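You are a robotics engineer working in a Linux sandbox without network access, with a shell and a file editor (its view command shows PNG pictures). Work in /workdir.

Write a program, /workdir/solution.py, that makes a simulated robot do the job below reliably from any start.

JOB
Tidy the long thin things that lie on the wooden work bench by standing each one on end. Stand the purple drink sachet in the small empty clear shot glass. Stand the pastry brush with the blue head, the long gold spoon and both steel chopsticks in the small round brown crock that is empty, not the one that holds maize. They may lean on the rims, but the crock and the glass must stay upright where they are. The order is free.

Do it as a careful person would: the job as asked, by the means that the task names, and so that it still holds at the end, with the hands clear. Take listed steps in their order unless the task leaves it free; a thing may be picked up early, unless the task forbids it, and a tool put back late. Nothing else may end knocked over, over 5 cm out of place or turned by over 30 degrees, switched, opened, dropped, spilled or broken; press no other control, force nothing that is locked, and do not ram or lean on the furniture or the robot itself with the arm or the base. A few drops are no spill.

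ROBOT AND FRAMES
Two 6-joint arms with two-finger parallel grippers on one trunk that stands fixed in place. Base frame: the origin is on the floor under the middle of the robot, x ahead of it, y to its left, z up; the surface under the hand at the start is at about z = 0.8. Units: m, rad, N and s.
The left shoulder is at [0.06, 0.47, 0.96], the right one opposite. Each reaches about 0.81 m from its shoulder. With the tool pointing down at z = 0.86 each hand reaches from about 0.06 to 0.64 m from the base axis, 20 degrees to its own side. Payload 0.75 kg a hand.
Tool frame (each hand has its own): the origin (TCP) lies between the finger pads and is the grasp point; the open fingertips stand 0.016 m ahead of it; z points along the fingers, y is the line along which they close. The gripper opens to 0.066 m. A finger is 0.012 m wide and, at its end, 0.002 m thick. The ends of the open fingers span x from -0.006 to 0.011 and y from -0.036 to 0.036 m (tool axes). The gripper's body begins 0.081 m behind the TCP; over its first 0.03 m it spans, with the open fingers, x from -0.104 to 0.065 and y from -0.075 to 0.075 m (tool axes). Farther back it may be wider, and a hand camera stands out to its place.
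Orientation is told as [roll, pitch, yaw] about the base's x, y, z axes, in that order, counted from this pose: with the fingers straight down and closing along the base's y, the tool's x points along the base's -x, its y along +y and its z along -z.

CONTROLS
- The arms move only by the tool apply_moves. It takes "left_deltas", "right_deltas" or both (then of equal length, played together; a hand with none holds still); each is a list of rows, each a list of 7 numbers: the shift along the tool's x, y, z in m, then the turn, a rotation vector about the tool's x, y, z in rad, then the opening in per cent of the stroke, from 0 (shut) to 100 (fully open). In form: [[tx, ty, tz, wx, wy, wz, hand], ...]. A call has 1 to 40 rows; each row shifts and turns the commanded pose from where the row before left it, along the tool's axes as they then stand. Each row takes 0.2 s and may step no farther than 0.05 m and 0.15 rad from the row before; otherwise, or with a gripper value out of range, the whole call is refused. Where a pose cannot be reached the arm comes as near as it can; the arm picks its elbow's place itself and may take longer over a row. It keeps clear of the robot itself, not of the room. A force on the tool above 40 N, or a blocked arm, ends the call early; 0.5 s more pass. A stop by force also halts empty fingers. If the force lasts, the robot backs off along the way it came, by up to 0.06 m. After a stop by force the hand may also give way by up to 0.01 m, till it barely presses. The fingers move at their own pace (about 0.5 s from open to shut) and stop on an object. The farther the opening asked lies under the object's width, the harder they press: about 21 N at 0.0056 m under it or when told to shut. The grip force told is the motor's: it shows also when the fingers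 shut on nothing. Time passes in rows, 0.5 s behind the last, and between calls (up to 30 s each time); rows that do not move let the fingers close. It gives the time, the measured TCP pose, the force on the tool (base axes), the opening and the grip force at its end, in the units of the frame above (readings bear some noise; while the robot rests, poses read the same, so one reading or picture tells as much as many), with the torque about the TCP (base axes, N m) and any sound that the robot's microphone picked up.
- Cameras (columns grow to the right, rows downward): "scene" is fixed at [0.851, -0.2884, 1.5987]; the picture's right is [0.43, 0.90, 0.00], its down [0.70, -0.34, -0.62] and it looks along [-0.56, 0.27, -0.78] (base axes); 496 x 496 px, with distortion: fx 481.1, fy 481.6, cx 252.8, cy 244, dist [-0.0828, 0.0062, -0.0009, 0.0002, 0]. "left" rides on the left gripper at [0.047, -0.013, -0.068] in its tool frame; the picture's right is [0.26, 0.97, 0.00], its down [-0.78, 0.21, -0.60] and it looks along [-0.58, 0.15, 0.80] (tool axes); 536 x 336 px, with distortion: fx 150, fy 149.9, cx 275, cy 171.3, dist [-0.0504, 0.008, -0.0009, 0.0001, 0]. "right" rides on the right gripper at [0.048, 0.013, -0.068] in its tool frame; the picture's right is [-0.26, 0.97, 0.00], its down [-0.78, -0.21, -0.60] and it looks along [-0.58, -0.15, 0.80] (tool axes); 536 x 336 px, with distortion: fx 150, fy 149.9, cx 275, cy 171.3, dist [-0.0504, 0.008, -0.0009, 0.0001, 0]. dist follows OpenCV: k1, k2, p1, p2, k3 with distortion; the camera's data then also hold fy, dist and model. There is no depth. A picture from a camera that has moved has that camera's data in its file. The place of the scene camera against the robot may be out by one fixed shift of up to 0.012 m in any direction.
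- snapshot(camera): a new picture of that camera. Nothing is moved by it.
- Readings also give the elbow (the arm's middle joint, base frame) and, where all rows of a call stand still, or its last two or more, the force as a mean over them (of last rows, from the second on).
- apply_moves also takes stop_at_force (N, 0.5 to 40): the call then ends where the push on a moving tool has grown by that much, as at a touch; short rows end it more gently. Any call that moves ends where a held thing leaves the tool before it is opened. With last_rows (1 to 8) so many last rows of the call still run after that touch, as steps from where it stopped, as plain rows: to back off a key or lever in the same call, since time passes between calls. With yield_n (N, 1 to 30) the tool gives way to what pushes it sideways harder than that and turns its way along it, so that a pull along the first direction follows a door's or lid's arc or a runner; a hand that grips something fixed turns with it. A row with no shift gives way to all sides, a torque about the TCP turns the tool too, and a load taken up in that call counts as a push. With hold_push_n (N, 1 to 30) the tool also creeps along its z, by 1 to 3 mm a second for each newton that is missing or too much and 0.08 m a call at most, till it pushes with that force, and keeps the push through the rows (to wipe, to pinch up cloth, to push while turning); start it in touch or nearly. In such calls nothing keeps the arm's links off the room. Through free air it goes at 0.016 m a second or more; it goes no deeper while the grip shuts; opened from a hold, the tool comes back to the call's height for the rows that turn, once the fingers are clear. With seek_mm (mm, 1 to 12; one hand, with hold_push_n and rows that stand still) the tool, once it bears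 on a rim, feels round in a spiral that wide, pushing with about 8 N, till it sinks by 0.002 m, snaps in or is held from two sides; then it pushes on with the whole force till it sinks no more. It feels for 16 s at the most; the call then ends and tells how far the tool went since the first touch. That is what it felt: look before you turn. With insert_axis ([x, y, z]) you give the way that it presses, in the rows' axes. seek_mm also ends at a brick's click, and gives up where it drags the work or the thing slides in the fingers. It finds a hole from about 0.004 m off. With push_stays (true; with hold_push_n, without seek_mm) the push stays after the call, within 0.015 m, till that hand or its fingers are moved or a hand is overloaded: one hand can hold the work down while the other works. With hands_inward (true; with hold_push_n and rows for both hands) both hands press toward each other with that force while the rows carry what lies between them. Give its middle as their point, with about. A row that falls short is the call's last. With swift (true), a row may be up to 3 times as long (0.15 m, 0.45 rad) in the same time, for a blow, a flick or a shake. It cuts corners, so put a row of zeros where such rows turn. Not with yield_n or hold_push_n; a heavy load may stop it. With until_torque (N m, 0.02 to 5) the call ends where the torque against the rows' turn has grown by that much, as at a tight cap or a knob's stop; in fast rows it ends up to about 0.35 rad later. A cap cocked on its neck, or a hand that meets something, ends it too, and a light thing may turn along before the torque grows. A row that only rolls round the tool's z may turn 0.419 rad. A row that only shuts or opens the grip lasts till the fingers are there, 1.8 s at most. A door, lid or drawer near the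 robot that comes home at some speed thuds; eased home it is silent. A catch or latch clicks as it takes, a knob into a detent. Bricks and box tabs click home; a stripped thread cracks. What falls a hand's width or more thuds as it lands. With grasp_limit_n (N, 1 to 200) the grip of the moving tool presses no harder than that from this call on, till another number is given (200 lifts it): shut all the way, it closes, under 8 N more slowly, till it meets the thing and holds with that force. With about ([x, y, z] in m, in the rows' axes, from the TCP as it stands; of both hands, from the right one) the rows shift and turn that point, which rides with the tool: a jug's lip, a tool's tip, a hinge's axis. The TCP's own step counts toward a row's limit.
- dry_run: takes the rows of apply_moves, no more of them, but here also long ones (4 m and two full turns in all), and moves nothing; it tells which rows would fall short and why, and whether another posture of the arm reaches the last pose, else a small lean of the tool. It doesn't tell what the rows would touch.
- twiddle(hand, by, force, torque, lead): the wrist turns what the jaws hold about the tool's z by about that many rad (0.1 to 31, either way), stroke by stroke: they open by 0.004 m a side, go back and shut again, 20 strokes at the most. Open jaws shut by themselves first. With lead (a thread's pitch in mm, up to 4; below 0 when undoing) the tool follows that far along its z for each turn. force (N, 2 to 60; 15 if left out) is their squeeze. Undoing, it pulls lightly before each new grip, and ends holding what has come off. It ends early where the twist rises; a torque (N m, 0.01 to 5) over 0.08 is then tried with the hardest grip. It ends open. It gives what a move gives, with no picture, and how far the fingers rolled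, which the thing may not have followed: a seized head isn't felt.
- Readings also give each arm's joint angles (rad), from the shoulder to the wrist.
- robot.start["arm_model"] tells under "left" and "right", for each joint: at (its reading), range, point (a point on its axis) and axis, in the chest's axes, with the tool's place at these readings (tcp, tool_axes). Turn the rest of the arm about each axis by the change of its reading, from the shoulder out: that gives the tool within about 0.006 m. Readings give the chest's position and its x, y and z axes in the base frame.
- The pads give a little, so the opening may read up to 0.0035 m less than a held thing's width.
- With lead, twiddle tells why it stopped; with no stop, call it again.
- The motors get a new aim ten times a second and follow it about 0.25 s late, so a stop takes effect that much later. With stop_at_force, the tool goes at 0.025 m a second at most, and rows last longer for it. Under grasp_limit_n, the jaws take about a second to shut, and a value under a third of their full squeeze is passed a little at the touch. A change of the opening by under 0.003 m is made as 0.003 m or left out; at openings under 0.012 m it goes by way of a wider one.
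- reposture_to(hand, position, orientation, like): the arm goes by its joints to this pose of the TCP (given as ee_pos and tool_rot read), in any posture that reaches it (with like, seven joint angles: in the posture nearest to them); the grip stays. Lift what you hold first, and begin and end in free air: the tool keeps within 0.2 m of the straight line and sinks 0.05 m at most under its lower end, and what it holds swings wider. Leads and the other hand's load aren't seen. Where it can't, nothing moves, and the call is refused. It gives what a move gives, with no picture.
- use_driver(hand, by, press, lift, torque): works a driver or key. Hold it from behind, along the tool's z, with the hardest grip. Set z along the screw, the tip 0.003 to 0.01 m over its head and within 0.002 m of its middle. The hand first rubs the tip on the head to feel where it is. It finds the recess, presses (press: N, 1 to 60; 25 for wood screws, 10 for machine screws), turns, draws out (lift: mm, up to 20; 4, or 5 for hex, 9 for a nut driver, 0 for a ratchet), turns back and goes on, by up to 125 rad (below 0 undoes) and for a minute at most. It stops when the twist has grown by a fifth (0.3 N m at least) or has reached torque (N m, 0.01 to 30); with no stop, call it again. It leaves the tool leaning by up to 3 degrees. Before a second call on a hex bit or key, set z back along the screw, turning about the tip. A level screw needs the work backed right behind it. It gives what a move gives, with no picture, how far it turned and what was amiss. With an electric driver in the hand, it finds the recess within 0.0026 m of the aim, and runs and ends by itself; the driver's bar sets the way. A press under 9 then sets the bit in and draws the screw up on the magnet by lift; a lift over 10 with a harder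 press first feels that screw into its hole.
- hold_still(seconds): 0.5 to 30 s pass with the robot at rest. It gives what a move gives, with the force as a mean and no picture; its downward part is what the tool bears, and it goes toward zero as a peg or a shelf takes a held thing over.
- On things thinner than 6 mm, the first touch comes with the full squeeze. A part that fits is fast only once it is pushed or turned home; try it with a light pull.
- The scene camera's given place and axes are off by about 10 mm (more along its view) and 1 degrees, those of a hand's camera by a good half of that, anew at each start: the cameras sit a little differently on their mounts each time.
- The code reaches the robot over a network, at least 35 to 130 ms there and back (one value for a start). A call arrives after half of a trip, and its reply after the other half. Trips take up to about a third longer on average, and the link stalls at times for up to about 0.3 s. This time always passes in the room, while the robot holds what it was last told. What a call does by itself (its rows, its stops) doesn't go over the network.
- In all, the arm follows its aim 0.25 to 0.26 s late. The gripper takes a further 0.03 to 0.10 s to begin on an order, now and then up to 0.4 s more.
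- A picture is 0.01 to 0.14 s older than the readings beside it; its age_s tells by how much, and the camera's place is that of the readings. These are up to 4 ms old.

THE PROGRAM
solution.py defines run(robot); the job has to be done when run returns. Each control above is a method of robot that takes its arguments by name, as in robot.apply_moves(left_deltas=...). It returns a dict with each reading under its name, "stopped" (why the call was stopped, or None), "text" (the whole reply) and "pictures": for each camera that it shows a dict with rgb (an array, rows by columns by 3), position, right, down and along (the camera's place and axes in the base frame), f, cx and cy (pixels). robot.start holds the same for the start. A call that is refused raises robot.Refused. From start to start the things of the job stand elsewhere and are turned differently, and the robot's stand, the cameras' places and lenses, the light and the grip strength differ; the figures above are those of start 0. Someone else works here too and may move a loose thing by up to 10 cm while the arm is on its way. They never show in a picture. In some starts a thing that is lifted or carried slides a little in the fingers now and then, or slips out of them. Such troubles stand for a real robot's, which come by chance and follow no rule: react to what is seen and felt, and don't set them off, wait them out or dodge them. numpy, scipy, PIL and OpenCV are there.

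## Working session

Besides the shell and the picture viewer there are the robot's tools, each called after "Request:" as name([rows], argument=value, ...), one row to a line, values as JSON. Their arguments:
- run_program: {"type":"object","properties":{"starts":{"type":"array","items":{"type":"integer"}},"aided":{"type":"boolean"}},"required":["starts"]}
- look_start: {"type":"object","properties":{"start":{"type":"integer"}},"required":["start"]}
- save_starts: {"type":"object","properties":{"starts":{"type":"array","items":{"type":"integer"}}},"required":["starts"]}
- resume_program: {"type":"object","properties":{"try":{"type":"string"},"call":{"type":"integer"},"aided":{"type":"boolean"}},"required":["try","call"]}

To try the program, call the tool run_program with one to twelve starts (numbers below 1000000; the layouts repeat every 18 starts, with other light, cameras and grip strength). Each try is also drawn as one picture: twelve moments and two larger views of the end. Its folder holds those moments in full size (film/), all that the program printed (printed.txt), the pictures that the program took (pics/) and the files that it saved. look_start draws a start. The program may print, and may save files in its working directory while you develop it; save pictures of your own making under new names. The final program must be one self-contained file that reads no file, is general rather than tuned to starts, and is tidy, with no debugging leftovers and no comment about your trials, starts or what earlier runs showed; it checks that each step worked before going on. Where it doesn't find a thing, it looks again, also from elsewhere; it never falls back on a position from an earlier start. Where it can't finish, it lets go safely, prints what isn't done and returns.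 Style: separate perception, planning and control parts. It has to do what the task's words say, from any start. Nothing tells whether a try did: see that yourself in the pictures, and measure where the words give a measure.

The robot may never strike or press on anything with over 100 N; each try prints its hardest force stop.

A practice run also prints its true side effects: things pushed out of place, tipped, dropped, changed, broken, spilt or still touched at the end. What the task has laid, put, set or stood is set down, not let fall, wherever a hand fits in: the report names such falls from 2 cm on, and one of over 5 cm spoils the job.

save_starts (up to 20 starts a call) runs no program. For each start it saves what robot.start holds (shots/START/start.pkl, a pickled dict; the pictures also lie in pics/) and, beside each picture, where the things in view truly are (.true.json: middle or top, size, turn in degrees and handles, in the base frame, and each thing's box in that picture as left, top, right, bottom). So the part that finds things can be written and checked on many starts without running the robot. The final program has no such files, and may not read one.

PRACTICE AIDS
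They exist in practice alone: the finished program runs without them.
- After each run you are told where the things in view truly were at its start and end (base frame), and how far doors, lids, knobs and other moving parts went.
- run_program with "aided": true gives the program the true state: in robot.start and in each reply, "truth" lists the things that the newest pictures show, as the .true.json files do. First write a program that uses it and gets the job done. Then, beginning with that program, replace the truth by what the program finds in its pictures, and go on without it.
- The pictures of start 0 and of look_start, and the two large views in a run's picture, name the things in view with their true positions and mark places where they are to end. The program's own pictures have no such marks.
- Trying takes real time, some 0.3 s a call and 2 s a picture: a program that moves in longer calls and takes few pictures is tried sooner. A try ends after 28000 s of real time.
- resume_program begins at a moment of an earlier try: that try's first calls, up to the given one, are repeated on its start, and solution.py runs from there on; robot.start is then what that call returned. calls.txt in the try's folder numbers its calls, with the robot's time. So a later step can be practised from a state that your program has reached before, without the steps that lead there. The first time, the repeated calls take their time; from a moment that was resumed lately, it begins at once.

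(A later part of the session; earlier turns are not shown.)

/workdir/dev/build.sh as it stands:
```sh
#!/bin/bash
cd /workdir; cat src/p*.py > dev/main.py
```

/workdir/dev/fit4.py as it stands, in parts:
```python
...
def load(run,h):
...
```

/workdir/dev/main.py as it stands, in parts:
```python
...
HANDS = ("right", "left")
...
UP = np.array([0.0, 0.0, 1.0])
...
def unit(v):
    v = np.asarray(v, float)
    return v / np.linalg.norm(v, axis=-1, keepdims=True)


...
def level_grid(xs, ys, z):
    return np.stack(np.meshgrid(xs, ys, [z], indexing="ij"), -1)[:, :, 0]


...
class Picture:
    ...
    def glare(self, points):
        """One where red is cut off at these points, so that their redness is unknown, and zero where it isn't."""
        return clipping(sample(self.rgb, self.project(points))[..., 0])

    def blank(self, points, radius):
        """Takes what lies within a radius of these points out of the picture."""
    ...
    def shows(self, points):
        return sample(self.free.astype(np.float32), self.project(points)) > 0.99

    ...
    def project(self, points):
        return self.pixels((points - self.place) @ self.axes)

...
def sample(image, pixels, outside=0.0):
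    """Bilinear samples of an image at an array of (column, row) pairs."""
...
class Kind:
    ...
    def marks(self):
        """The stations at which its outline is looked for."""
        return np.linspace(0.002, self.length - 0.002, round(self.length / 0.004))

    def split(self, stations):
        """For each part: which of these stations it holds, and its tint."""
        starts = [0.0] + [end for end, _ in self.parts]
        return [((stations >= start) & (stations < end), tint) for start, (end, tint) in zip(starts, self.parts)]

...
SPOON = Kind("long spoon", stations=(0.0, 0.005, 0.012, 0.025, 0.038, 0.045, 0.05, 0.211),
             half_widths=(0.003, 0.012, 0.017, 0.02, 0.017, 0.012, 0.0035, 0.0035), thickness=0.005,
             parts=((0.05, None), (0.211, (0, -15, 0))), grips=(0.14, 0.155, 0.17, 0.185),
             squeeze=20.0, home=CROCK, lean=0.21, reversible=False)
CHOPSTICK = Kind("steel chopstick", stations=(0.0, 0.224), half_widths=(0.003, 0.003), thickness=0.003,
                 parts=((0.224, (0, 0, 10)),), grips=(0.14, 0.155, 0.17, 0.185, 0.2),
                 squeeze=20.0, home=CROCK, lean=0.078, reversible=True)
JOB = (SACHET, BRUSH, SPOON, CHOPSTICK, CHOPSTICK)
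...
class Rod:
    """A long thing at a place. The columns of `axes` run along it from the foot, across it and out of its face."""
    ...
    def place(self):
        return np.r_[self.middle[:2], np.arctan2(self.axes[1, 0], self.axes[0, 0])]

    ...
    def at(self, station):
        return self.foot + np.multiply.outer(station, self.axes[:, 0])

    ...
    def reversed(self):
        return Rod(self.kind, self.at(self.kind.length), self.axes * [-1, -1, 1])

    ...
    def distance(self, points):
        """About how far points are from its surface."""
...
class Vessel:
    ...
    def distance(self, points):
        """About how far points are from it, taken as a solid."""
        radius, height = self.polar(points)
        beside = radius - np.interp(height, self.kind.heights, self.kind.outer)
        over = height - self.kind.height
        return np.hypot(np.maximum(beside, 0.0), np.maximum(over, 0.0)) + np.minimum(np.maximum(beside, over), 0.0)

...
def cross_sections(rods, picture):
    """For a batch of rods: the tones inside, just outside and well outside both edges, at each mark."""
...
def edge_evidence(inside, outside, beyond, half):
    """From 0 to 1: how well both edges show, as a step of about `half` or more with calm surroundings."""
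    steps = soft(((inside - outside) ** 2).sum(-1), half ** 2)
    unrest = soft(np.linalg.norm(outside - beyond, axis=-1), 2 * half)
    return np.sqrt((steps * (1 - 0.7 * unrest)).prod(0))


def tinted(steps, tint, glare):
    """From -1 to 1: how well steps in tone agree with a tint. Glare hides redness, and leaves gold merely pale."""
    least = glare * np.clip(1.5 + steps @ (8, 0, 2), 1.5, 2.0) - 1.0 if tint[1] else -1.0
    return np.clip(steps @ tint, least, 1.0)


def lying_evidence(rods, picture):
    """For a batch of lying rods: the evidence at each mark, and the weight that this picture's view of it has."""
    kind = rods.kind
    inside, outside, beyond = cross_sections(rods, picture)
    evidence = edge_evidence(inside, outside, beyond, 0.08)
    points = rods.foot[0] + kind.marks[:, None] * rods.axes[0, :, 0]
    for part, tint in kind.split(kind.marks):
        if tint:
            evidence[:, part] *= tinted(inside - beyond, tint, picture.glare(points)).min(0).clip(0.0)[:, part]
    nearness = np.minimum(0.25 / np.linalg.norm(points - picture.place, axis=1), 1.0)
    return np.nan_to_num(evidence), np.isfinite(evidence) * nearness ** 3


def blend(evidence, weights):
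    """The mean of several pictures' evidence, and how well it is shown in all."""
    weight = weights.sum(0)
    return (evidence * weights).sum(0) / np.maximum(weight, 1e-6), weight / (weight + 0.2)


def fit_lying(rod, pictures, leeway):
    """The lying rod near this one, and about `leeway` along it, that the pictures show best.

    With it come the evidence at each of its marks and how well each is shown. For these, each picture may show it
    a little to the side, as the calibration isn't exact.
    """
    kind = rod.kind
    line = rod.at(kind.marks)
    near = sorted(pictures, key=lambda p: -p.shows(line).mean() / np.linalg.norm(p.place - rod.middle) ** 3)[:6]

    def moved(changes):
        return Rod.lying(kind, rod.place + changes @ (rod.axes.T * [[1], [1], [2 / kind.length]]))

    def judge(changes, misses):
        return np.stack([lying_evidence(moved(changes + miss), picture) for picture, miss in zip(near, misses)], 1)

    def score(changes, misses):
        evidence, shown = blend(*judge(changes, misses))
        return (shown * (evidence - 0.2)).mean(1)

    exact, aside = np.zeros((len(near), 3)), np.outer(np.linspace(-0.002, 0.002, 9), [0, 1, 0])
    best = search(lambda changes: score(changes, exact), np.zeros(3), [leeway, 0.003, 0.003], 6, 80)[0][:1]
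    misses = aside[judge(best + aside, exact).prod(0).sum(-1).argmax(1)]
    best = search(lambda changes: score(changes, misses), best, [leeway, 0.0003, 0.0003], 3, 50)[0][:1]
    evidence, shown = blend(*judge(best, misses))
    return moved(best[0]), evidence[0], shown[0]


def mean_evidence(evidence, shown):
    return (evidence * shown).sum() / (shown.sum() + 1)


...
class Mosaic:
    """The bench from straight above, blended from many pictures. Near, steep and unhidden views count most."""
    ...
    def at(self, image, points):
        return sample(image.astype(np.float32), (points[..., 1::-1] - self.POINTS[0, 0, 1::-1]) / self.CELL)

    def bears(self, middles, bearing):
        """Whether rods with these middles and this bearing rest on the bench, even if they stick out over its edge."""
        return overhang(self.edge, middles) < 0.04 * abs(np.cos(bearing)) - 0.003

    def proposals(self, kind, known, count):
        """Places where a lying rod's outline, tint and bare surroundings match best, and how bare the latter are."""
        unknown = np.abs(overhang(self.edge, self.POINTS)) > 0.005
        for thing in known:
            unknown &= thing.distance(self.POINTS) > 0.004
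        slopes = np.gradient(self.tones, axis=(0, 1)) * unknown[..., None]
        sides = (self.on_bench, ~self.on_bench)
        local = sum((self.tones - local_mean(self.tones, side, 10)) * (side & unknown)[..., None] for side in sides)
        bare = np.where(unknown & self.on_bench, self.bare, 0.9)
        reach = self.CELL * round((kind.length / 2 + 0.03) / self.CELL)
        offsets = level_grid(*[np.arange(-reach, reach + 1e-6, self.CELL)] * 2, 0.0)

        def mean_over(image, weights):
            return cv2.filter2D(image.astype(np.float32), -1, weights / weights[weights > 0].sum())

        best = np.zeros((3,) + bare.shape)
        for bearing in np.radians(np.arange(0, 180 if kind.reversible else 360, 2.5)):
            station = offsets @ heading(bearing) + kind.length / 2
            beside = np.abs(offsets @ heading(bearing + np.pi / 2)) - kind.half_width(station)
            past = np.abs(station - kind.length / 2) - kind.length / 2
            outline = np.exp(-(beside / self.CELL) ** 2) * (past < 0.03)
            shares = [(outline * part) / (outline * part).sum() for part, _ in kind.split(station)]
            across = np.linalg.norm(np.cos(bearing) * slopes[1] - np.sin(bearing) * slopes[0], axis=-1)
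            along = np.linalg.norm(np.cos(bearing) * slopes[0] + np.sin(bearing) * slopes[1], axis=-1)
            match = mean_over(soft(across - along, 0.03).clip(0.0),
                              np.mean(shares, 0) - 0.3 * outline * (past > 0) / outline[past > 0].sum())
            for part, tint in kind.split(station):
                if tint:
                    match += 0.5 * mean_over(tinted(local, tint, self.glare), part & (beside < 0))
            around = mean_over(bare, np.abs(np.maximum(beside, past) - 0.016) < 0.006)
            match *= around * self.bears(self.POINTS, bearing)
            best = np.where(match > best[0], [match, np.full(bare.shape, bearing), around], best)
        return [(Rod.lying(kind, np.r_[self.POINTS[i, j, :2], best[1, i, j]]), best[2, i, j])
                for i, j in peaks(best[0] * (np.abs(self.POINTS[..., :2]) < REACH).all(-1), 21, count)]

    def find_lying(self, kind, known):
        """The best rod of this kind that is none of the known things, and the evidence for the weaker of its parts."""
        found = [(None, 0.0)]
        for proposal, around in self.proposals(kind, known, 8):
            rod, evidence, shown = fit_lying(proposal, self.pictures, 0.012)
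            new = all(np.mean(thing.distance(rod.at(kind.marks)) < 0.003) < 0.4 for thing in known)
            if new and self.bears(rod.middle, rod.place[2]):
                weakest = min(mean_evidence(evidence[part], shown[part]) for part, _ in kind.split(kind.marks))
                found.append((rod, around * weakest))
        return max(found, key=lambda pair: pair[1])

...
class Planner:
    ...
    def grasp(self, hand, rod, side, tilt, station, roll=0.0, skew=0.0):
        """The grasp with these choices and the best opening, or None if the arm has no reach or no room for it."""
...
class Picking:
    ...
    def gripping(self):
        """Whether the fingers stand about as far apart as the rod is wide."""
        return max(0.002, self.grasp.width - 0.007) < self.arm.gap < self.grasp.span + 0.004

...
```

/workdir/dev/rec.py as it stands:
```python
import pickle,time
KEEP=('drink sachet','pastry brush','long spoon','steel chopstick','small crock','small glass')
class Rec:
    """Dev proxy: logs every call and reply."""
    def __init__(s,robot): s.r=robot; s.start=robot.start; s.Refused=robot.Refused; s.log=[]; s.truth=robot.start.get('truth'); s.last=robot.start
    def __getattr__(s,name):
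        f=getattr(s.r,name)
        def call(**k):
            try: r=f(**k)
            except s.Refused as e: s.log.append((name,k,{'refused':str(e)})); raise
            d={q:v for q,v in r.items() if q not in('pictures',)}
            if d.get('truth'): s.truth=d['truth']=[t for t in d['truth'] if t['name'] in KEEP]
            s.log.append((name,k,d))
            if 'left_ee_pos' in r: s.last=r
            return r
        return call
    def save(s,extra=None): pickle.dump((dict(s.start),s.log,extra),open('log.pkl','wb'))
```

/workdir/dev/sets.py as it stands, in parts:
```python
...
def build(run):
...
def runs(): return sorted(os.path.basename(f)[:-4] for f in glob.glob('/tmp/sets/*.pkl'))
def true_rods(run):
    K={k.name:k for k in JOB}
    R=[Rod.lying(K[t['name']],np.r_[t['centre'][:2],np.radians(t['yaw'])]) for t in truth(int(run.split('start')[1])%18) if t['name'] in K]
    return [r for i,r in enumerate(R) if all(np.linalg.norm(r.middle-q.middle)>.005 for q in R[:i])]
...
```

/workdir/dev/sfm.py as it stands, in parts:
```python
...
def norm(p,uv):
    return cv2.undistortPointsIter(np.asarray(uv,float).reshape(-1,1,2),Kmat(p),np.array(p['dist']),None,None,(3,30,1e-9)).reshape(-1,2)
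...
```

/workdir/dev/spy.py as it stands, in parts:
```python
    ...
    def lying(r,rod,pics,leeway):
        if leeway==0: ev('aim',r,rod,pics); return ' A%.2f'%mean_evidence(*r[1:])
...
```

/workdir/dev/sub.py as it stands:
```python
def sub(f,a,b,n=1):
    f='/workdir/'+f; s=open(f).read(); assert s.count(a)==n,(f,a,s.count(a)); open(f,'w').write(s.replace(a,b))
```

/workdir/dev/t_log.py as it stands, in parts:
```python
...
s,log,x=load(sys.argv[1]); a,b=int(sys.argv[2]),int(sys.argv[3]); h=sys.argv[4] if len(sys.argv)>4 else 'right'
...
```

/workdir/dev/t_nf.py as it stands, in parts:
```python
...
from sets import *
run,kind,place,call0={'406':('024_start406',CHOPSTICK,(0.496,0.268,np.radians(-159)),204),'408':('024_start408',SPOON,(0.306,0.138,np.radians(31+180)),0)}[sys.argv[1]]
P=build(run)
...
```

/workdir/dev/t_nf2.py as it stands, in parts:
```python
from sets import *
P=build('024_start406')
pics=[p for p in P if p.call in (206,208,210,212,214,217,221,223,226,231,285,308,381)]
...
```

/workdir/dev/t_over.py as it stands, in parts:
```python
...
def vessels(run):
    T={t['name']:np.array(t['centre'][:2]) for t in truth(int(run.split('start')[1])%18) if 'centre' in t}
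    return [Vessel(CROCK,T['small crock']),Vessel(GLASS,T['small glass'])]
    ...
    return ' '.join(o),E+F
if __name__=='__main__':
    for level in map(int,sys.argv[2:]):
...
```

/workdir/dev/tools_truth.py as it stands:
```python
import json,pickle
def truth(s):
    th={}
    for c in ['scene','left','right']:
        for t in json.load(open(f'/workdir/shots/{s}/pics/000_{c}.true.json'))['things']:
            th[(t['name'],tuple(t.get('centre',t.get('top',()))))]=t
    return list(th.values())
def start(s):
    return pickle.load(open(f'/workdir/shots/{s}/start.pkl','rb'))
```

View /tmp/a.png

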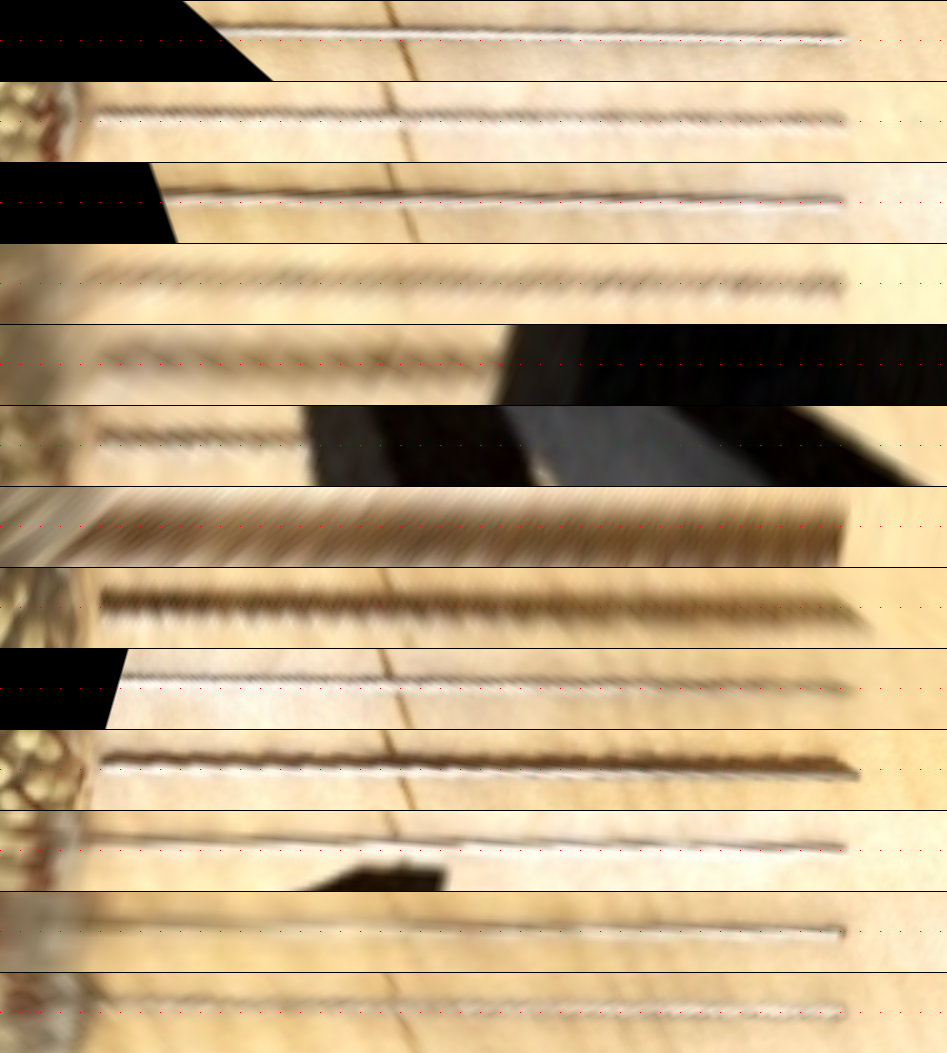

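```bash
cd /workdir/dev; export OMP_NUM_THREADS=1; cat > t_cand.py <<'E'
"""Collects true and false rod candidates with their raw features."""
from sets import *
from t_over import vessels
import multiprocessing as mp, copy
def blanked(p,V):
    p=copy.copy(p); p.__dict__.pop('tones',None)
    for v,h in zip(V,(.12,.07)):
        for z in np.linspace(0,h,5): p.blank((v.top+z*UP)[None],v.kind.inner[-1]+.35*z)
    return p
def groups():
    G=[]
    for run in runs():
        G+=[(run,'survey',0,20),(run,'part',int(run[-1])*2%17,int(run[-1])*2%17+3),(run,'part',(int(run[-1])*3+9)%15,(int(run[-1])*3+9)%15+6)]
        if run=='024_start406': G+=[(run,'edge',i,i+n) for i in range(44,143,3) for n in ((3,9) if i%2 else (3,))]
        elif run=='024_start408': G+=[(run,'over',i,i+n) for i in range(69,126,3) for n in ((3,9) if i%2 else (3,))]
        elif run[:3] in('018','024'): G+=[(run,'end',-6,None)]
    return G
def one(g):
    run,what,a,b=g; P=build(run); V=vessels(run); edge=Mosaic(P[:20]).edge
    T={'edge':[Rod.lying(CHOPSTICK,np.array((0.496,0.2655,np.radians(-159.9))))],'over':[Rod.lying(SPOON,np.array((0.303,0.139,-2.597)))],'end':[]}.get(what)
    pics=P[a:b] if T is None else [blanked(p,V) for p in P[a:b]]
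    T=true_rods(run) if T is None else T
    m=Mosaic(pics,edge); out=[]
    for kind in (SPOON,CHOPSTICK):
        known=V+[x for t in T if t.kind!=kind for x in (t,t.reversed())]
        got=[]; pk=main.peaks
        main.peaks=lambda s,*a: (lambda c:(got.extend(s[tuple(c.T)]),c)[1])(pk(s,*a))
        props=m.proposals(kind,known,6); main.peaks=pk
        for (pr,ar),match in zip(props,got):
            rod,ev,sh=fit_lying(pr,pics,0.012); line=rod.at(kind.marks)
            if not m.bears(rod.middle,rod.place[2]) or not all(np.mean(t.distance(line)<0.003)<0.4 for t in known): continue
            d=min([np.linalg.norm(t.middle-rod.middle) for t in T if t.kind==kind],default=1)
            on=max([np.mean(t.distance(line)<.006) for t in T if t.kind==kind],default=0)
            near=sorted(pics,key=lambda p:-p.shows(line).mean()/np.linalg.norm(p.place-rod.middle)**3)[:10]
            long=replace(kind,stations=(0.,)+tuple(s+.04 for s in kind.stations)+(kind.length+.08,),half_widths=kind.half_widths[:1]+kind.half_widths+kind.half_widths[-1:])
            R=Rod.lying(long,rod.place+np.outer(np.linspace(-.002,.002,5),rod.axes[:,1])); pts=R.foot[2]+long.marks[:,None]*rod.axes[:,0]
            out.append(dict(g=g,kind=kind.name,place=rod.place,d=d,on=on,around=ar,match=match,ev=min(mean_evidence(ev[p],sh[p]) for p,_ in kind.split(kind.marks)),
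                sec=np.array([cross_sections(R,p) for p in near],np.float16),glare=np.array([p.glare(pts) for p in near]),cam=np.array([p.place for p in near]),pts=pts,marks=long.marks-.04))
    return out
if __name__=='__main__':
    G=groups(); print(len(G),flush=True)
    with mp.Pool(2) as p: R=sum(p.map(one,G,1),[])
    pickle.dump(R,open('/tmp/cand.pkl','wb')); print(len(R))
E
nohup python t_cand.py > /tmp/cand.log 2>&1 &
sleep 1; cat spy.py | head -70; cat t_log.py
```

```text
"""Dev wrapper: runs main.run with logging of calls and of the perception's results."""
import main,pickle,time,traceback
from main import *
from rec import Rec
def run(robot):
    rb=Rec(robot); EV=[]; X=dict(ev=EV); t0=time.process_time()
    def spy(owner,name,show):
        f=getattr(owner,name)
        def g(*a,**k):
            r=f(*a,**k)
            txt=show(r,*a,**k)
            if txt: print(txt,end='',flush=True)
            return r
        setattr(owner,name,g)
    def ev(name,*a): EV.append((name,len(rb.log),rb.truth)+a)
    def held(r,held,pose,vessel,pics):
        ev('held',r,held,pose,vessel,pics); return ' H%.2f,%.0f'%(r[1],1000*np.linalg.norm(r[0].foot-held.foot))
    def standing(r,rod,vessel,pics):
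        ev('standing',r,rod,vessel,pics); return ' S%.2f,%.0fdeg'%(r[1],np.degrees(np.arccos(r[0].axes[2,0])))
    def found(r,m,kind,known):
        ev('found',r,m.pictures,kind,list(known)); return ' %s%.2f'%(kind.name.split()[-1][:2],r[1])
    def lying(r,rod,pics,leeway):
        if leeway==0: ev('aim',r,rod,pics); return ' A%.2f'%mean_evidence(*r[1:])
    def cands(r,kind,pics,lo,hi):
        if r: ev('vessel',r,pics); return ' %s%.2f/%.2f'%(kind.name[-5:-3],r[0][1],r[1][1] if len(r)>1 else 0)
    def init(r,h,rig,g,tw,st):
        ev('plan',g,st); X['cal']=rig.calibration; X['clutter']=rig.world.clutter.heights
        return '\n[%d] %s %s%+d t%.0f s%.0f l%.0f b%.0f w%.0f'%(len(rb.log),g.rod.kind.name.split()[-1][:5],g.hand[0],-np.sign(g.held.axes[0,0]),np.degrees(np.arcsin(-g.held.axes[2,0])),1000*g.station,np.degrees(np.arccos(st.axes[2,0])),np.degrees(np.arctan2(st.axes[1,0],st.axes[0,0])),np.degrees(np.arccos(np.clip(-unit(st.axes[:2,2])@unit(st.axes[:2,0]),-1,1))))
    spy(main,'fit_held',held); spy(main,'fit_standing',standing); spy(Mosaic,'find_lying',found); spy(main,'fit_lying',lying); spy(main,'empty_vessels',cands); spy(Handling,'__init__',init)
    spy(Picking,'pick',lambda r,h:' g%.1f'%(1000*h.arm.gap)); spy(Rig,'calibrate',lambda r,rig,p:(X.update(pics=p),'cal %d'%r)[1])
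    Picture.__getstate__=lambda p:{k:v for k,v in p.__dict__.items() if k!='tones'}
    def settle(r,arm,tcp,tool,speed,tol,point=np.zeros(3)):
        here,axes=arm.pose; m=(here+axes@point-tcp-tool@point); ev('settle',m,bool(np.any(point)))
        if np.linalg.norm(m*[1,1,.5])>.005: return ' miss%s'%np.round(1000*m)
    spy(Arm,'settle',settle)
    import json; opts=json.load(open('/workdir/dev/opts.json'))
    if opts.get('shift'):
        done=set(); take=Job.take_up; pin=Planner.pinches
        def take_up(job,rods):
            if rods[0].kind in done or rods[0].kind==CHOPSTICK: return take(job,rods)
            done.add(rods[0].kind); P=job.rig.planner
            def once(r): del P.pick_and_place
            P.pick_and_place=once; P.forced=True
            return take(job,rods)
        Job.take_up=take_up; rng=np.random.default_rng()
        def pinches(P,rod):
            if not P.__dict__.pop('forced',0): return pin(P,rod)
            skew=rng.choice([.35,.7]); roll=rng.random()<.5; st=rng.uniform(0,rod.kind.length*.7) if rod.kind!=SPOON else .12
            return sorted([g for g in pin(P,rod) if bool(g.roll)==roll and abs(g.skew)==skew and abs(g.held.axes[2,0])>.3],key=lambda g:g.cost+100*abs(g.station-st))[:6]
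        Planner.pinches=pinches
    spy(Planner,'shift',lambda r,P,rod:r and (ev('shift',r),'\n[%d] shift %s %+d t%.0f r%.1f k%.2f s%.0f %s'%(len(rb.log),rod.kind.name[-5:],-np.sign(r[0].held.axes[0,0]),np.degrees(np.arcsin(-r[0].held.axes[2,0])),r[0].roll,r[0].skew,1000*r[0].station,np.round(r[1][:2]*1000)))[1])
    try: main.run(rb)
    except Exception: traceback.print_exc()
    finally: print('cpu %.0f'%(time.process_time()-t0)); rb.save(X)
from t_mos import *
s,log,x=load(sys.argv[1]); a,b=int(sys.argv[2]),int(sys.argv[3]); h=sys.argv[4] if len(sys.argv)>4 else 'right'
for i,(n,k,r) in enumerate(log):
    if a<=i<b:
        kk={q:(len(v) if 'deltas' in q else v) for q,v in k.items() if q not in('like','orientation','position')}
        if 'refused' in r: print(i,n,kk,r); continue
        print(i,n[:5],kk,'t%.1f'%r.get('time',0),r.get(h+'_ee_pos'),r.get(h+'_ft_force'),r.get(h+'_opening'),r.get(h+'_grip_force'),r.get('stopped'),r.get('sound',''))
```

```bash
cd /workdir/dev; export OMP_NUM_THREADS=1; cat ../runs/0{16,17,23}_*/printed.txt | grep -E "^\[" | grep -E "chops" | cut -c1-110 | head -40; python - <<'E'
from sets import *
P=build('024_start408'); print([(i,p.call,p.hand[0]) for i,p in enumerate(P)][56:74])
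P=build('024_start406'); print([(i,p.call,p.hand[0]) for i,p in enumerate(P)][42:50])
for f in sorted(glob.glob('../runs/0*/log.pkl')):
    try: s,log,x=pickle.load(open(f,'rb'))
    except Exception as e: continue
    g=[]
    for n,k,r in log:
        for h in HANDS:
            if h+'_deltas' in k and k[h+'_deltas'][-1][-1]==0 and h+'_opening' in r: g.append(round(1000*r[h+'_opening'],1))
    print(f[8:-8],sorted(set(x for x in g if x<7)))
E
```

```text
[198] chops l-1 t10 s200 l4 b45 w40 A0.79 g4.5 H0.86,10 H0.81,9 H0.84,10 S0.76,32deg
[226] chops r-1 t0 s185 l4 b-165 w160 A0.74 g4.8 H0.66,0 H0.80,1 S0.76,5deg br0.16 sp0.13 ch0.17 sa0.53Setback
[175] chops l+1 t10 s140 l4 b90 w160 A0.71 g4.7 H0.69,1 H0.68,4 S0.68,10deg
[199] chops r-1 t10 s140 l4 b180 w160 A0.69 g4.7 H0.75,1 H0.57,1 S0.64,23deg br0.04 sp0.35 sp0.15 ch0.29 ch0.1
[176] chops r+1 t0 s140 l4 b-120 w160 A0.67 g4.8 H0.68,3 H0.60,3 H0.66,3 S0.67,8deg
[201] chops l+1 t0 s140 l4 b165 w160 A0.71 g4.8 H0.70,2 H0.61,4 S0.64,11deg br0.16 sp0.24 ch0.17 sa0.10Done: e
[200] chops r+1 t0 s200 l4 b75 w0 A0.69 g4.7 H0.68,2 H0.72,5 S0.69,5deg
[223] chops l-1 t10 s200 l4 b120 w160 A0.81 g4.7 H0.62,1 H0.70,27 S0.58,9deg br0.09 sp0.20 ch0.26 sa0.39 sa0.1
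[182] chops l-1 t10 s155 l4 b165 w160 A0.80 g4.5 H0.76,1 H0.70,3 S0.64,40deg
[205] chops r-1 t-15 s200 l4 b-150 w180 A0.70 g4.5 H0.66,1 H0.54,64 S0.60,42deg br0.14 sp0.27 ch0.30 ch0.22 ch
[194] chops r+1 t0 s140 l4 b-90 w160 A0.66 g4.6 H0.76,2 H0.71,2 S0.73,5deg
[216] chops l-1 t0 s155 l4 b60 w160 A0.69 g4.6 H0.64,0 miss[ 3. -5. 18.] cr0.21/0.06Setback with the steel cho
[259] chops l-1 t-15 s185 l4 b120 w160 A0.70 g4.4 H0.68,2 H0.69,0 S0.69,5deg br0.06 sp0.16 ch0.21 sa0.11Done: 
[169] chops l-1 t10 s170 l4 b135 w160 A0.78 g4.6 H0.61,0 H0.71,0 S0.62,6deg
[192] chops r-1 t0 s200 l4 b30 w40 A0.59 g4.6 H0.83,3 H0.81,1 S0.79,7deg br0.16 sp0.23 ch0.17 sa0.09Done: each
[219] chops l+1 t0 s140 l4 b75 w160 A0.65 g4.5 H0.64,6 H0.69,6 H0.65,6 S0.63,4deg
[246] chops r+1 t0 s140 l4 b-60 w160 A0.59 g4.7 H0.72,8 H0.70,8 H0.58,5 S0.67,7deg br0.30 br0.08 sp0.21 ch0.25
[120] chops r+1 t-15 s155 l4 b-105 w160 A0.59 g4.5 H0.82,4 H0.84,4 H0.70,4 S0.73,7deg
[145] chops l-1 t0 s200 l4 b90 w160 A0.69 g4.5 H0.68,2 H0.68,2 S0.67,3deg br0.13 sp0.26 ch0.25 sa0.07Done: eac
[138] chops r+1 t0 s155 l4 b-90 w160 A0.56 g4.8 H0.65,4 H0.68,4 H0.64,9 S0.59,7deg
[166] chops l+1 t0 s170 l4 b90 w160 A0.53 g4.8 H0.51,1 H0.44,5 S0.69,7deg br0.18 sp0.22 ch0.21 sa0.18Done: eac
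[167] chops l+1 t0 s155 l4 b90 w160 A0.47 g4.6 H0.63,2 H0.41,13 S0.40,6deg
[190] chops r-1 t0 s170 l4 b-105 w180 A0.58 g4.7 H0.73,1 H0.67,2 S0.64,6deg br0.00 sp0.27 ch0.09 sa0.10Done: e
[124] chops r+1 t-15 s155 l4 b-105 w160 A0.64 g4.6 H0.71,1 H0.66,3 S0.66,33deg
[146] chops l-1 t0 s185 l4 b105 w160 A0.71 g4.6 H0.86,2 H0.73,2 S0.72,5deg br0.07 sp0.22 ch0.20 sa0.14Done: ea
[116] chops r+1 t0 s140 l4 b-90 w160 A0.57 g4.7 H0.74,1 H0.61,3 S0.54,8deg
[138] chops l-1 t0 s185 l4 b90 w160 A0.77 g4.7 H0.72,0 H0.67,1 S0.66,6deg br0.04 sp0.18 ch0.14 sa0.09Done: eac
[119] chops r-1 t10 s140 l4 b165 w160 A0.59 g4.8 H0.76,0 H0.69,2 S0.79,6deg
[143] chops l-1 t40 s200 l4 b-15 w40 A0.83 g4.8 H0.51,5 H0.53,3 H0.64,4 S0.31,7deg br0.07 sp0.40 sp0.26 sp0.23
[(56, 208, 'r'), (57, 211, 'r'), (58, 216, 'r'), (59, 223, 'l'), (60, 230, 'l'), (61, 235, 'l'), (62, 238, 'l'), (63, 242, 'l'), (64, 244, 'l'), (65, 246, 'l'), (66, 249, 'r'), (67, 251, 'r'), (68, 254, 'r'), (69, 257, 'l'), (70, 259, 'l'), (71, 261, 'l'), (72, 263, 'l'), (73, 265, 'l')]
[(42, 180, 'r'), (43, 187, 'r'), (44, 199, 'l'), (45, 201, 'l'), (46, 203, 'l'), (47, 206, 'l'), (48, 208, 'l'), (49, 210, 'l')]
006_start0 []
006_start1 []
008_start101 [0.0]
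008_start102 [0.0]
008_start103 []
008_start104 [0.0]
008_start105 [0.0]
008_start106 [0.0]
016_start293 [0.0, 0.9, 4.5, 4.8, 6.9]
016_start296 [4.7]
016_start297 [4.8, 6.8]
016_start302 [0.0, 4.7]
017_start293 [0.0, 4.5, 4.8]
017_start294 [4.4, 4.6, 4.8]
017_start298 [0.0, 4.6]
017_start300 [0.0, 4.5, 4.7]
023_start1040 [4.5]
023_start1048 [0.0, 4.8]
023_start1049 [0.0, 4.6, 4.7, 6.8]
023_start14 [4.6]
023_start308 [4.7]
023_start8 [4.8]
```

```bash
sleep 570; cat /tmp/cand.log
```

```text
213
```

```bash
for i in $(seq 57); do [ $(wc -l < /tmp/cand.log) -ge 2 ] && break; sleep 10; done; cat /tmp/cand.log
```

```text
213
```

```bash
for i in $(seq 57); do [ $(wc -l < /tmp/cand.log) -ge 2 ] && break; sleep 10; done; cat /tmp/cand.log; ps aux | grep t_cand | head -4
```

```text
213
2435
agent     6118  0.0  0.0   4320  2620 ?        S    03:05   0:00 grep t_cand
```

```bash
cd /workdir/dev; export OMP_NUM_THREADS=1; cat > t_rule.py <<'E'
from sets import *
import warnings; warnings.simplefilter('ignore')
C=pickle.load(open('/tmp/cand.pkl','rb')); K={k.name:k for k in JOB}
def score(c,steep=0,floor=0,ends=0,n=6,slack=True,power=0):
    kind=K[c['kind']]; sec=c['sec'].astype(np.float32); marks=c['marks']; own=(marks>0)&(marks<kind.length)
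    E=[];W=[]
    for s,gl,cam in zip(sec,c['glare'],c['cam']):
        i,o,b=s; e=edge_evidence(i,o,b,.08)
        for part,tint in kind.split(marks.clip(0,kind.length-1e-6)):
            if tint: e[:,part]*=tinted(i-b,tint,gl).min(0).clip(floor)[:,part]
        d=np.linalg.norm(c['pts']-cam,axis=1); w=np.isfinite(e)*np.minimum(.25/d,1)**3*((cam[2]-.8)/d)**steep; e=np.nan_to_num(e)
        k=(e*w)[:,own].sum(1).argmax() if slack else 2
        E.append(e[k]);W.append(w[k])
    E,W=np.array(E),np.array(W); o=np.argsort(-W[:,own].sum(1))[:n] if steep else slice(0,n)
    ev,sh=blend(E[o],W[o])
    v=min(mean_evidence(ev[p],sh[p]) for p,_ in kind.split(marks))
    cont=max(mean_evidence(ev[p],sh[p]) for p in ([marks>kind.length+.008]+([marks<-.008] if kind==CHOPSTICK else [])))
    return c['around']*(v-ends*cont)
def report(name,f):
    o=[name.ljust(34)]
    for kind in (CHOPSTICK,SPOON):
        cs=[c for c in C if c['kind']==kind.name]; T={};F={}
        for c in cs:
            if c['ev']<.06: continue
            if c['d']<.025 and c['on']>.6: key=(c['g'],round(c['place'][1],1)); T[key]=max(T.get(key,0),f(c))
            elif c['on']<.3: F[c['g']]=max(F.get(c['g'],0),f(c))
        t=lambda *w:np.sort([v for k,v in T.items() if k[0][1] in w]); fs=np.sort(list(F.values()))
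        o.append('sv %.2f part %.2f/%.2f hard(%d) %.2f/%.2f/%.2f F %.2f %.2f %.2f |'%(t('survey')[0],*np.percentile(t('part'),[10,50]),len(t('edge','over')),*np.percentile(t('edge','over'),[20,50,80]),fs[-20],fs[-5],fs[-1]))
    print(' '.join(o),flush=True)
if __name__=='__main__':
    report('stored',lambda c:c['ev']*c['around']); report('match',lambda c:c['match'])
    for kw in (dict(slack=False),{},dict(steep=2),dict(ends=.5),dict(ends=1),dict(ends=.5,steep=2),dict(ends=.5,floor=.3),dict(ends=1,floor=.5)):
        report(str(kw),lambda c:score(c,**kw))
    report('geo',lambda c:np.sqrt(max(c['match'],0)*score(c)))
E
python t_rule.py
```

```text
stored                             sv 0.39 part 0.44/0.64 hard(28) 0.29/0.39/0.48 F 0.26 0.33 0.54 | sv 0.39 part 0.29/0.48 hard(20) 0.30/0.38/0.45 F 0.28 0.34 0.40 |
match                              sv 0.82 part 0.85/1.14 hard(28) 0.87/0.96/1.02 F 0.71 0.83 0.99 | sv 0.81 part 0.70/0.95 hard(20) 0.75/0.88/0.96 F 0.76 0.78 0.84 |
{'slack': False}                   sv 0.36 part 0.42/0.62 hard(28) 0.25/0.33/0.41 F 0.24 0.29 0.54 | sv 0.40 part 0.27/0.48 hard(20) 0.29/0.37/0.44 F 0.28 0.34 0.40 |
{}                                 sv 0.39 part 0.44/0.64 hard(28) 0.30/0.39/0.48 F 0.25 0.32 0.54 | sv 0.39 part 0.29/0.48 hard(20) 0.29/0.38/0.45 F 0.28 0.34 0.40 |
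{'steep': 2}                       sv 0.36 part 0.42/0.64 hard(28) 0.36/0.43/0.49 F 0.27 0.33 0.52 | sv 0.38 part 0.25/0.49 hard(20) 0.29/0.36/0.39 F 0.26 0.33 0.42 |
{'ends': 0.5}                      sv 0.38 part 0.43/0.63 hard(28) 0.27/0.37/0.46 F 0.25 0.30 0.52 | sv 0.38 part 0.28/0.48 hard(20) 0.27/0.37/0.44 F 0.26 0.33 0.40 |
{'ends': 1}                        sv 0.30 part 0.42/0.62 hard(28) 0.25/0.35/0.44 F 0.25 0.30 0.51 | sv 0.38 part 0.28/0.48 hard(20) 0.26/0.36/0.44 F 0.24 0.33 0.40 |
{'ends': 0.5, 'steep': 2}          sv 0.36 part 0.41/0.64 hard(28) 0.33/0.41/0.47 F 0.27 0.32 0.50 | sv 0.38 part 0.25/0.48 hard(20) 0.26/0.34/0.39 F 0.24 0.33 0.41 |
{'ends': 0.5, 'floor': 0.3}        sv 0.36 part 0.43/0.61 hard(28) 0.28/0.35/0.44 F 0.27 0.33 0.52 | sv 0.39 part 0.28/0.48 hard(20) 0.27/0.35/0.43 F 0.25 0.34 0.40 |
{'ends': 1, 'floor': 0.5}          sv 0.25 part 0.37/0.55 hard(28) 0.18/0.23/0.35 F 0.25 0.34 0.48 | sv 0.31 part 0.25/0.44 hard(20) 0.23/0.31/0.35 F 0.24 0.33 0.41 |
geo                                sv 0.57 part 0.64/0.85 hard(28) 0.52/0.59/0.65 F 0.40 0.45 0.55 | sv 0.57 part 0.45/0.68 hard(20) 0.52/0.56/0.60 F 0.43 0.48 0.55 |
```

```bash
cd /workdir/dev; export OMP_NUM_THREADS=1; cat > t_rule2.py <<'E'
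from t_rule import *
S=[]
for kind in (CHOPSTICK,SPOON):
    cs=sorted([c for c in C if c['kind']==kind.name and c['on']<.3],key=lambda c:-c['ev']*c['around']*c['match']**.5); seen=[]; rows=[]
    for c in cs:
        key=(c['g'][0],tuple(np.round(c['place'][:2]/.05)))
        if key in seen: continue
        seen.append(key); print(kind.name[-5:],c['g'],c['place'],'ar %.2f m %.2f ev %.2f'%(c['around'],c['match'],c['ev']))
        run,_,a,b=c['g']; pics=build(run)[a:b]; rod=Rod.lying(kind,c['place'])
        pts=rod.foot+level_grid(np.arange(-.05,.27,.0012),np.arange(-.05,.05,.0012),0)@rod.axes.T; row=[]
        for cam in c['cam'][:3]:
            p=min(pics,key=lambda p:np.linalg.norm(p.place-cam)); s=sample(p.rgb,p.project(pts)).transpose(1,0,2).copy(); s[42,42:225:15]=(255,0,0); s[0]=s[:,0]=0; row.append(s)
        rows.append(np.hstack(row))
        if len(rows)==11: break
    S.append(np.vstack(rows))
Image.fromarray(np.hstack(S)).save('/tmp/a.png')
E
python t_rule2.py
```

```text
stick ('024_start410', 'part', 0, 3) [ 0.306 -0.279  3.03 ] ar 0.86 m 0.56 ev 0.63
stick ('024_start408', 'over', 105, 108) [0.507 0.298 1.574] ar 1.00 m 0.56 ev 0.37
stick ('024_start408', 'over', 69, 72) [0.511 0.118 1.573] ar 0.98 m 0.61 ev 0.35
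stick ('024_start410', 'part', 9, 15) [ 0.457 -0.215  2.163] ar 0.89 m 0.76 ev 0.33
stick ('024_start410', 'part', 9, 15) [ 0.477 -0.244  2.177] ar 0.97 m 0.60 ev 0.34
stick ('023_start1040', 'survey', 0, 20) [ 0.455 -0.209  2.167] ar 0.97 m 0.70 ev 0.31
stick ('024_start406', 'edge', 47, 50) [0.526 0.562 1.545] ar 0.98 m 0.58 ev 0.33
stick ('016_start302', 'survey', 0, 20) [ 0.472 -0.234  2.168] ar 0.97 m 0.65 ev 0.31
stick ('023_start1040', 'survey', 0, 20) [ 0.471 -0.233  2.165] ar 0.98 m 0.65 ev 0.31
stick ('024_start410', 'survey', 0, 20) [ 0.471 -0.234  2.163] ar 0.98 m 0.66 ev 0.30
stick ('018_start310', 'part', 9, 15) [0.527 0.522 1.553] ar 0.91 m 0.59 ev 0.33
spoon ('016_start293', 'part', 6, 9) [ 0.396  0.285 -1.573] ar 0.94 m 0.75 ev 0.43
spoon ('018_start311', 'part', 2, 5) [ 0.611  0.296 -1.575] ar 0.82 m 0.77 ev 0.48
spoon ('024_start406', 'edge', 77, 80) [ 0.341  0.286 -1.575] ar 0.95 m 0.71 ev 0.35
spoon ('018_start303', 'part', 3, 9) [ 0.342  0.236 -1.586] ar 0.96 m 0.69 ev 0.36
spoon ('024_start409', 'part', 1, 4) [0.375 0.199 0.742] ar 0.96 m 0.67 ev 0.34
spoon ('018_start308', 'part', 3, 9) [ 0.344  0.241 -1.591] ar 0.98 m 0.71 ev 0.32
spoon ('017_start298', 'part', 16, 19) [ 0.509 -0.391 -1.564] ar 0.92 m 0.70 ev 0.34
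spoon ('024_start410', 'part', 9, 15) [ 0.497  0.549 -1.599] ar 0.85 m 0.64 ev 0.38
spoon ('008_start105', 'part', 9, 15) [ 0.496  0.611 -1.59 ] ar 0.85 m 0.78 ev 0.35
spoon ('008_start102', 'part', 0, 6) [ 0.338  0.295 -1.517] ar 0.95 m 0.75 ev 0.31
spoon ('018_start316', 'end', -6, None) [ 0.342  0.286 -1.578] ar 0.96 m 0.63 ev 0.33
```

View /tmp/a.png

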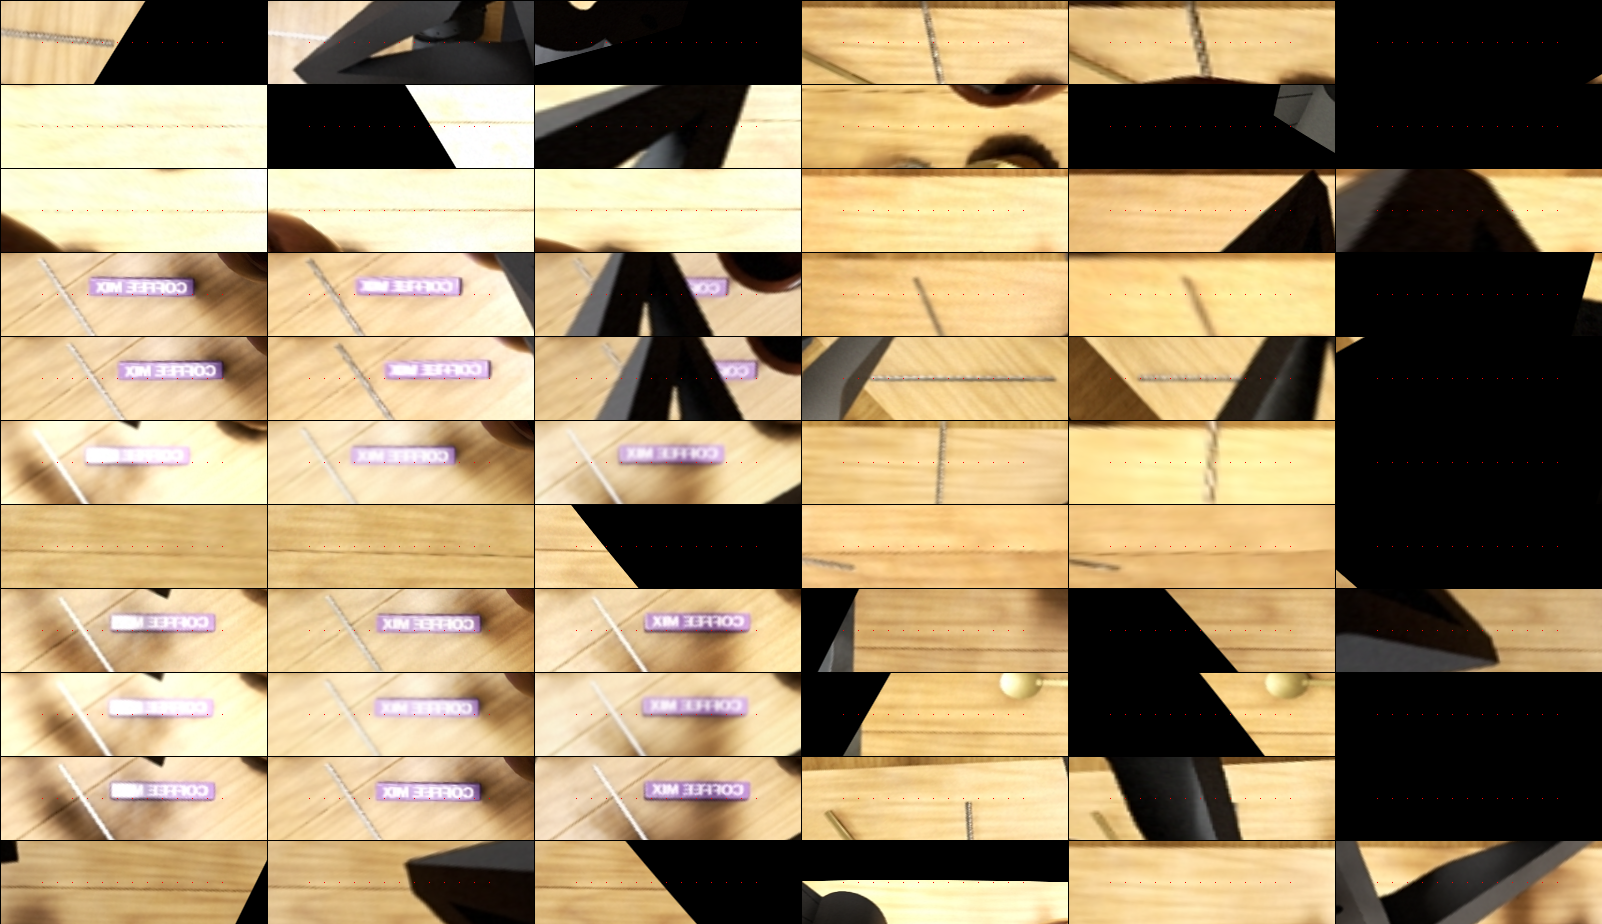

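```bash
cd /workdir/dev; export OMP_NUM_THREADS=1; cat > t_rule3.py <<'E'
from t_rule import *
import t_rule
for c in C:
    if c['on']<.3 and c['g'][1] in('survey','part'):
        line=Rod.lying(K[c['kind']],c['place']).at(K[c['kind']].marks)
        if any(np.mean(t.distance(line)<.008)>.25 for t in true_rods(c['g'][0])): c['on']=.4
    for s in (0,1,2): c[s]=score(c,steep=s) if c['ev']>=.06 else 0
    c['ns']=score(c,steep=1,slack=False) if c['ev']>=.06 else 0
grain=lambda c,k:1-k*np.exp(-(np.cos(c['place'][2])/.1)**2)
for s in (0,1,2,'ns'):
    report(f'{s} plain',lambda c:c[s])
    report(f'{s} match',lambda c:c[s]*c['match'])
    report(f'{s} match/ar',lambda c:c[s]*c['match']/c['around'])
    report(f'{s} grain',lambda c:c[s]*grain(c,.3))
    report(f'{s} match/ar grain',lambda c:c[s]*c['match']/c['around']*grain(c,.25))
E
python t_rule3.py | sed 's/   */  /'
```

```text
0 plain  sv 0.39 part 0.44/0.64 hard(28) 0.30/0.39/0.48 F 0.21 0.30 0.37 | sv 0.39 part 0.29/0.48 hard(20) 0.29/0.38/0.45 F 0.25 0.34 0.40 |
0 match  sv 0.32 part 0.41/0.72 hard(28) 0.27/0.35/0.43 F 0.13 0.17 0.21 | sv 0.32 part 0.20/0.46 hard(20) 0.27/0.31/0.36 F 0.17 0.23 0.30 |
0 match/ar  sv 0.32 part 0.47/0.74 hard(28) 0.31/0.38/0.48 F 0.14 0.19 0.21 | sv 0.35 part 0.30/0.51 hard(20) 0.29/0.34/0.39 F 0.19 0.26 0.37 |
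0 grain  sv 0.39 part 0.42/0.63 hard(28) 0.30/0.39/0.48 F 0.17 0.21 0.26 | sv 0.28 part 0.29/0.48 hard(20) 0.29/0.38/0.45 F 0.21 0.28 0.29 |
0 match/ar grain  sv 0.32 part 0.47/0.74 hard(28) 0.31/0.38/0.48 F 0.12 0.15 0.19 | sv 0.27 part 0.30/0.51 hard(20) 0.29/0.34/0.39 F 0.17 0.20 0.28 |
1 plain  sv 0.37 part 0.43/0.64 hard(28) 0.33/0.42/0.49 F 0.22 0.31 0.35 | sv 0.39 part 0.28/0.48 hard(20) 0.29/0.37/0.43 F 0.25 0.36 0.41 |
1 match  sv 0.32 part 0.39/0.72 hard(28) 0.32/0.37/0.48 F 0.14 0.18 0.21 | sv 0.32 part 0.20/0.46 hard(20) 0.26/0.31/0.36 F 0.18 0.25 0.31 |
1 match/ar  sv 0.32 part 0.45/0.75 hard(28) 0.33/0.42/0.51 F 0.15 0.20 0.22 | sv 0.35 part 0.29/0.51 hard(20) 0.28/0.34/0.38 F 0.20 0.26 0.35 |
1 grain  sv 0.37 part 0.42/0.63 hard(28) 0.33/0.42/0.49 F 0.18 0.22 0.26 | sv 0.28 part 0.28/0.48 hard(20) 0.29/0.37/0.43 F 0.20 0.26 0.29 |
1 match/ar grain  sv 0.32 part 0.45/0.75 hard(28) 0.33/0.42/0.51 F 0.12 0.16 0.22 | sv 0.27 part 0.29/0.51 hard(20) 0.28/0.34/0.38 F 0.17 0.20 0.26 |
2 plain  sv 0.36 part 0.42/0.64 hard(28) 0.36/0.43/0.49 F 0.23 0.32 0.36 | sv 0.38 part 0.25/0.49 hard(20) 0.29/0.36/0.39 F 0.25 0.33 0.42 |
2 match  sv 0.31 part 0.38/0.72 hard(28) 0.32/0.39/0.49 F 0.14 0.19 0.22 | sv 0.31 part 0.18/0.46 hard(20) 0.25/0.29/0.35 F 0.17 0.25 0.31 |
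2 match/ar  sv 0.31 part 0.44/0.76 hard(28) 0.33/0.42/0.51 F 0.16 0.21 0.25 | sv 0.34 part 0.27/0.52 hard(20) 0.26/0.31/0.37 F 0.19 0.26 0.33 |
2 grain  sv 0.36 part 0.41/0.64 hard(28) 0.36/0.43/0.49 F 0.19 0.23 0.29 | sv 0.27 part 0.25/0.48 hard(20) 0.29/0.36/0.39 F 0.20 0.26 0.29 |
2 match/ar grain  sv 0.31 part 0.44/0.76 hard(28) 0.33/0.42/0.51 F 0.13 0.17 0.25 | sv 0.26 part 0.27/0.51 hard(20) 0.26/0.31/0.37 F 0.16 0.20 0.25 |
ns plain  sv 0.34 part 0.41/0.63 hard(28) 0.27/0.36/0.45 F 0.22 0.28 0.35 | sv 0.41 part 0.27/0.48 hard(20) 0.28/0.36/0.42 F 0.25 0.36 0.41 |
ns match  sv 0.29 part 0.39/0.71 hard(28) 0.24/0.35/0.42 F 0.13 0.17 0.20 | sv 0.33 part 0.19/0.46 hard(20) 0.25/0.31/0.34 F 0.17 0.25 0.31 |
ns match/ar  sv 0.29 part 0.43/0.74 hard(28) 0.26/0.37/0.43 F 0.15 0.18 0.22 | sv 0.35 part 0.28/0.52 hard(20) 0.27/0.34/0.36 F 0.19 0.26 0.35 |
ns grain  sv 0.34 part 0.39/0.62 hard(28) 0.27/0.36/0.45 F 0.18 0.21 0.26 | sv 0.30 part 0.27/0.48 hard(20) 0.28/0.36/0.42 F 0.20 0.26 0.29 |
ns match/ar grain  sv 0.29 part 0.43/0.74 hard(28) 0.26/0.37/0.43 F 0.12 0.15 0.22 | sv 0.28 part 0.28/0.52 hard(20) 0.27/0.34/0.36 F 0.16 0.19 0.26 |
```

```bash
cd /workdir/dev; export OMP_NUM_THREADS=1; python - <<'E'
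from sub import sub
f='src/p4_see.py'
sub(f,'''    nearness = np.minimum(0.25 / np.linalg.norm(points - picture.place, axis=1), 1.0)
    return np.nan_to_num(evidence), np.isfinite(evidence) * nearness ** 3
''','''    return np.nan_to_num(evidence), np.isfinite(evidence) * view_weights(points, picture)
''')
sub(f,'''def lying_evidence''','''def view_weights(points, picture):
    """How much a picture's view of points on the bench counts: most if it is near and steep."""
    back = picture.place - points
    return np.minimum(0.25 / np.linalg.norm(back, axis=-1), 1.0) ** 3 * unit(back)[..., 2]


def lying_evidence''')
sub(f,'''key=lambda p: -p.shows(line).mean() / np.linalg.norm(p.place - rod.middle) ** 3)[:6]''','''key=lambda picture: -view_weights(line, picture) @ picture.shows(line))[:6]''')
sub(f,'''match best, and how bare the latter are."""''','''match best, and how well (about one at best)."""''')
sub(f,'''np.zeros((3,) + bare.shape)''','''np.zeros((2,) + bare.shape)''')
sub(f,'''[match, np.full(bare.shape, bearing), around], best)''','''[match, np.full(bare.shape, bearing)], best)''')
sub(f,'''best[1, i, j]]), best[2, i, j])''','''best[1, i, j]]), best[0, i, j])''')
sub(f,'''for proposal, around in''','''for proposal, match in''')
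sub(f,'''around * weakest''','''match * weakest''')
f='src/p7_job.py'
sub(f,'max(0.002, self.grasp.width - 0.007)','max(0.0007, self.grasp.width - 0.007)')
E
sh build.sh; awk 'length>120' main.py; sed -i 's/for k in (SPOON,CHOPSTICK)\]; o.append(.false %.2f %.2f.%tuple(F))/for k in JOB[:4]]; o.append("false %.2f %.2f %.2f %.2f"%tuple(F))/' t_over.py; nohup python t_over.py x 0 > /tmp/over.log 2>&1 &
sleep 575
```

```text
        """Places where a lying rod's outline, tint and bare surroundings match best, and how well (about one at best)."""
```

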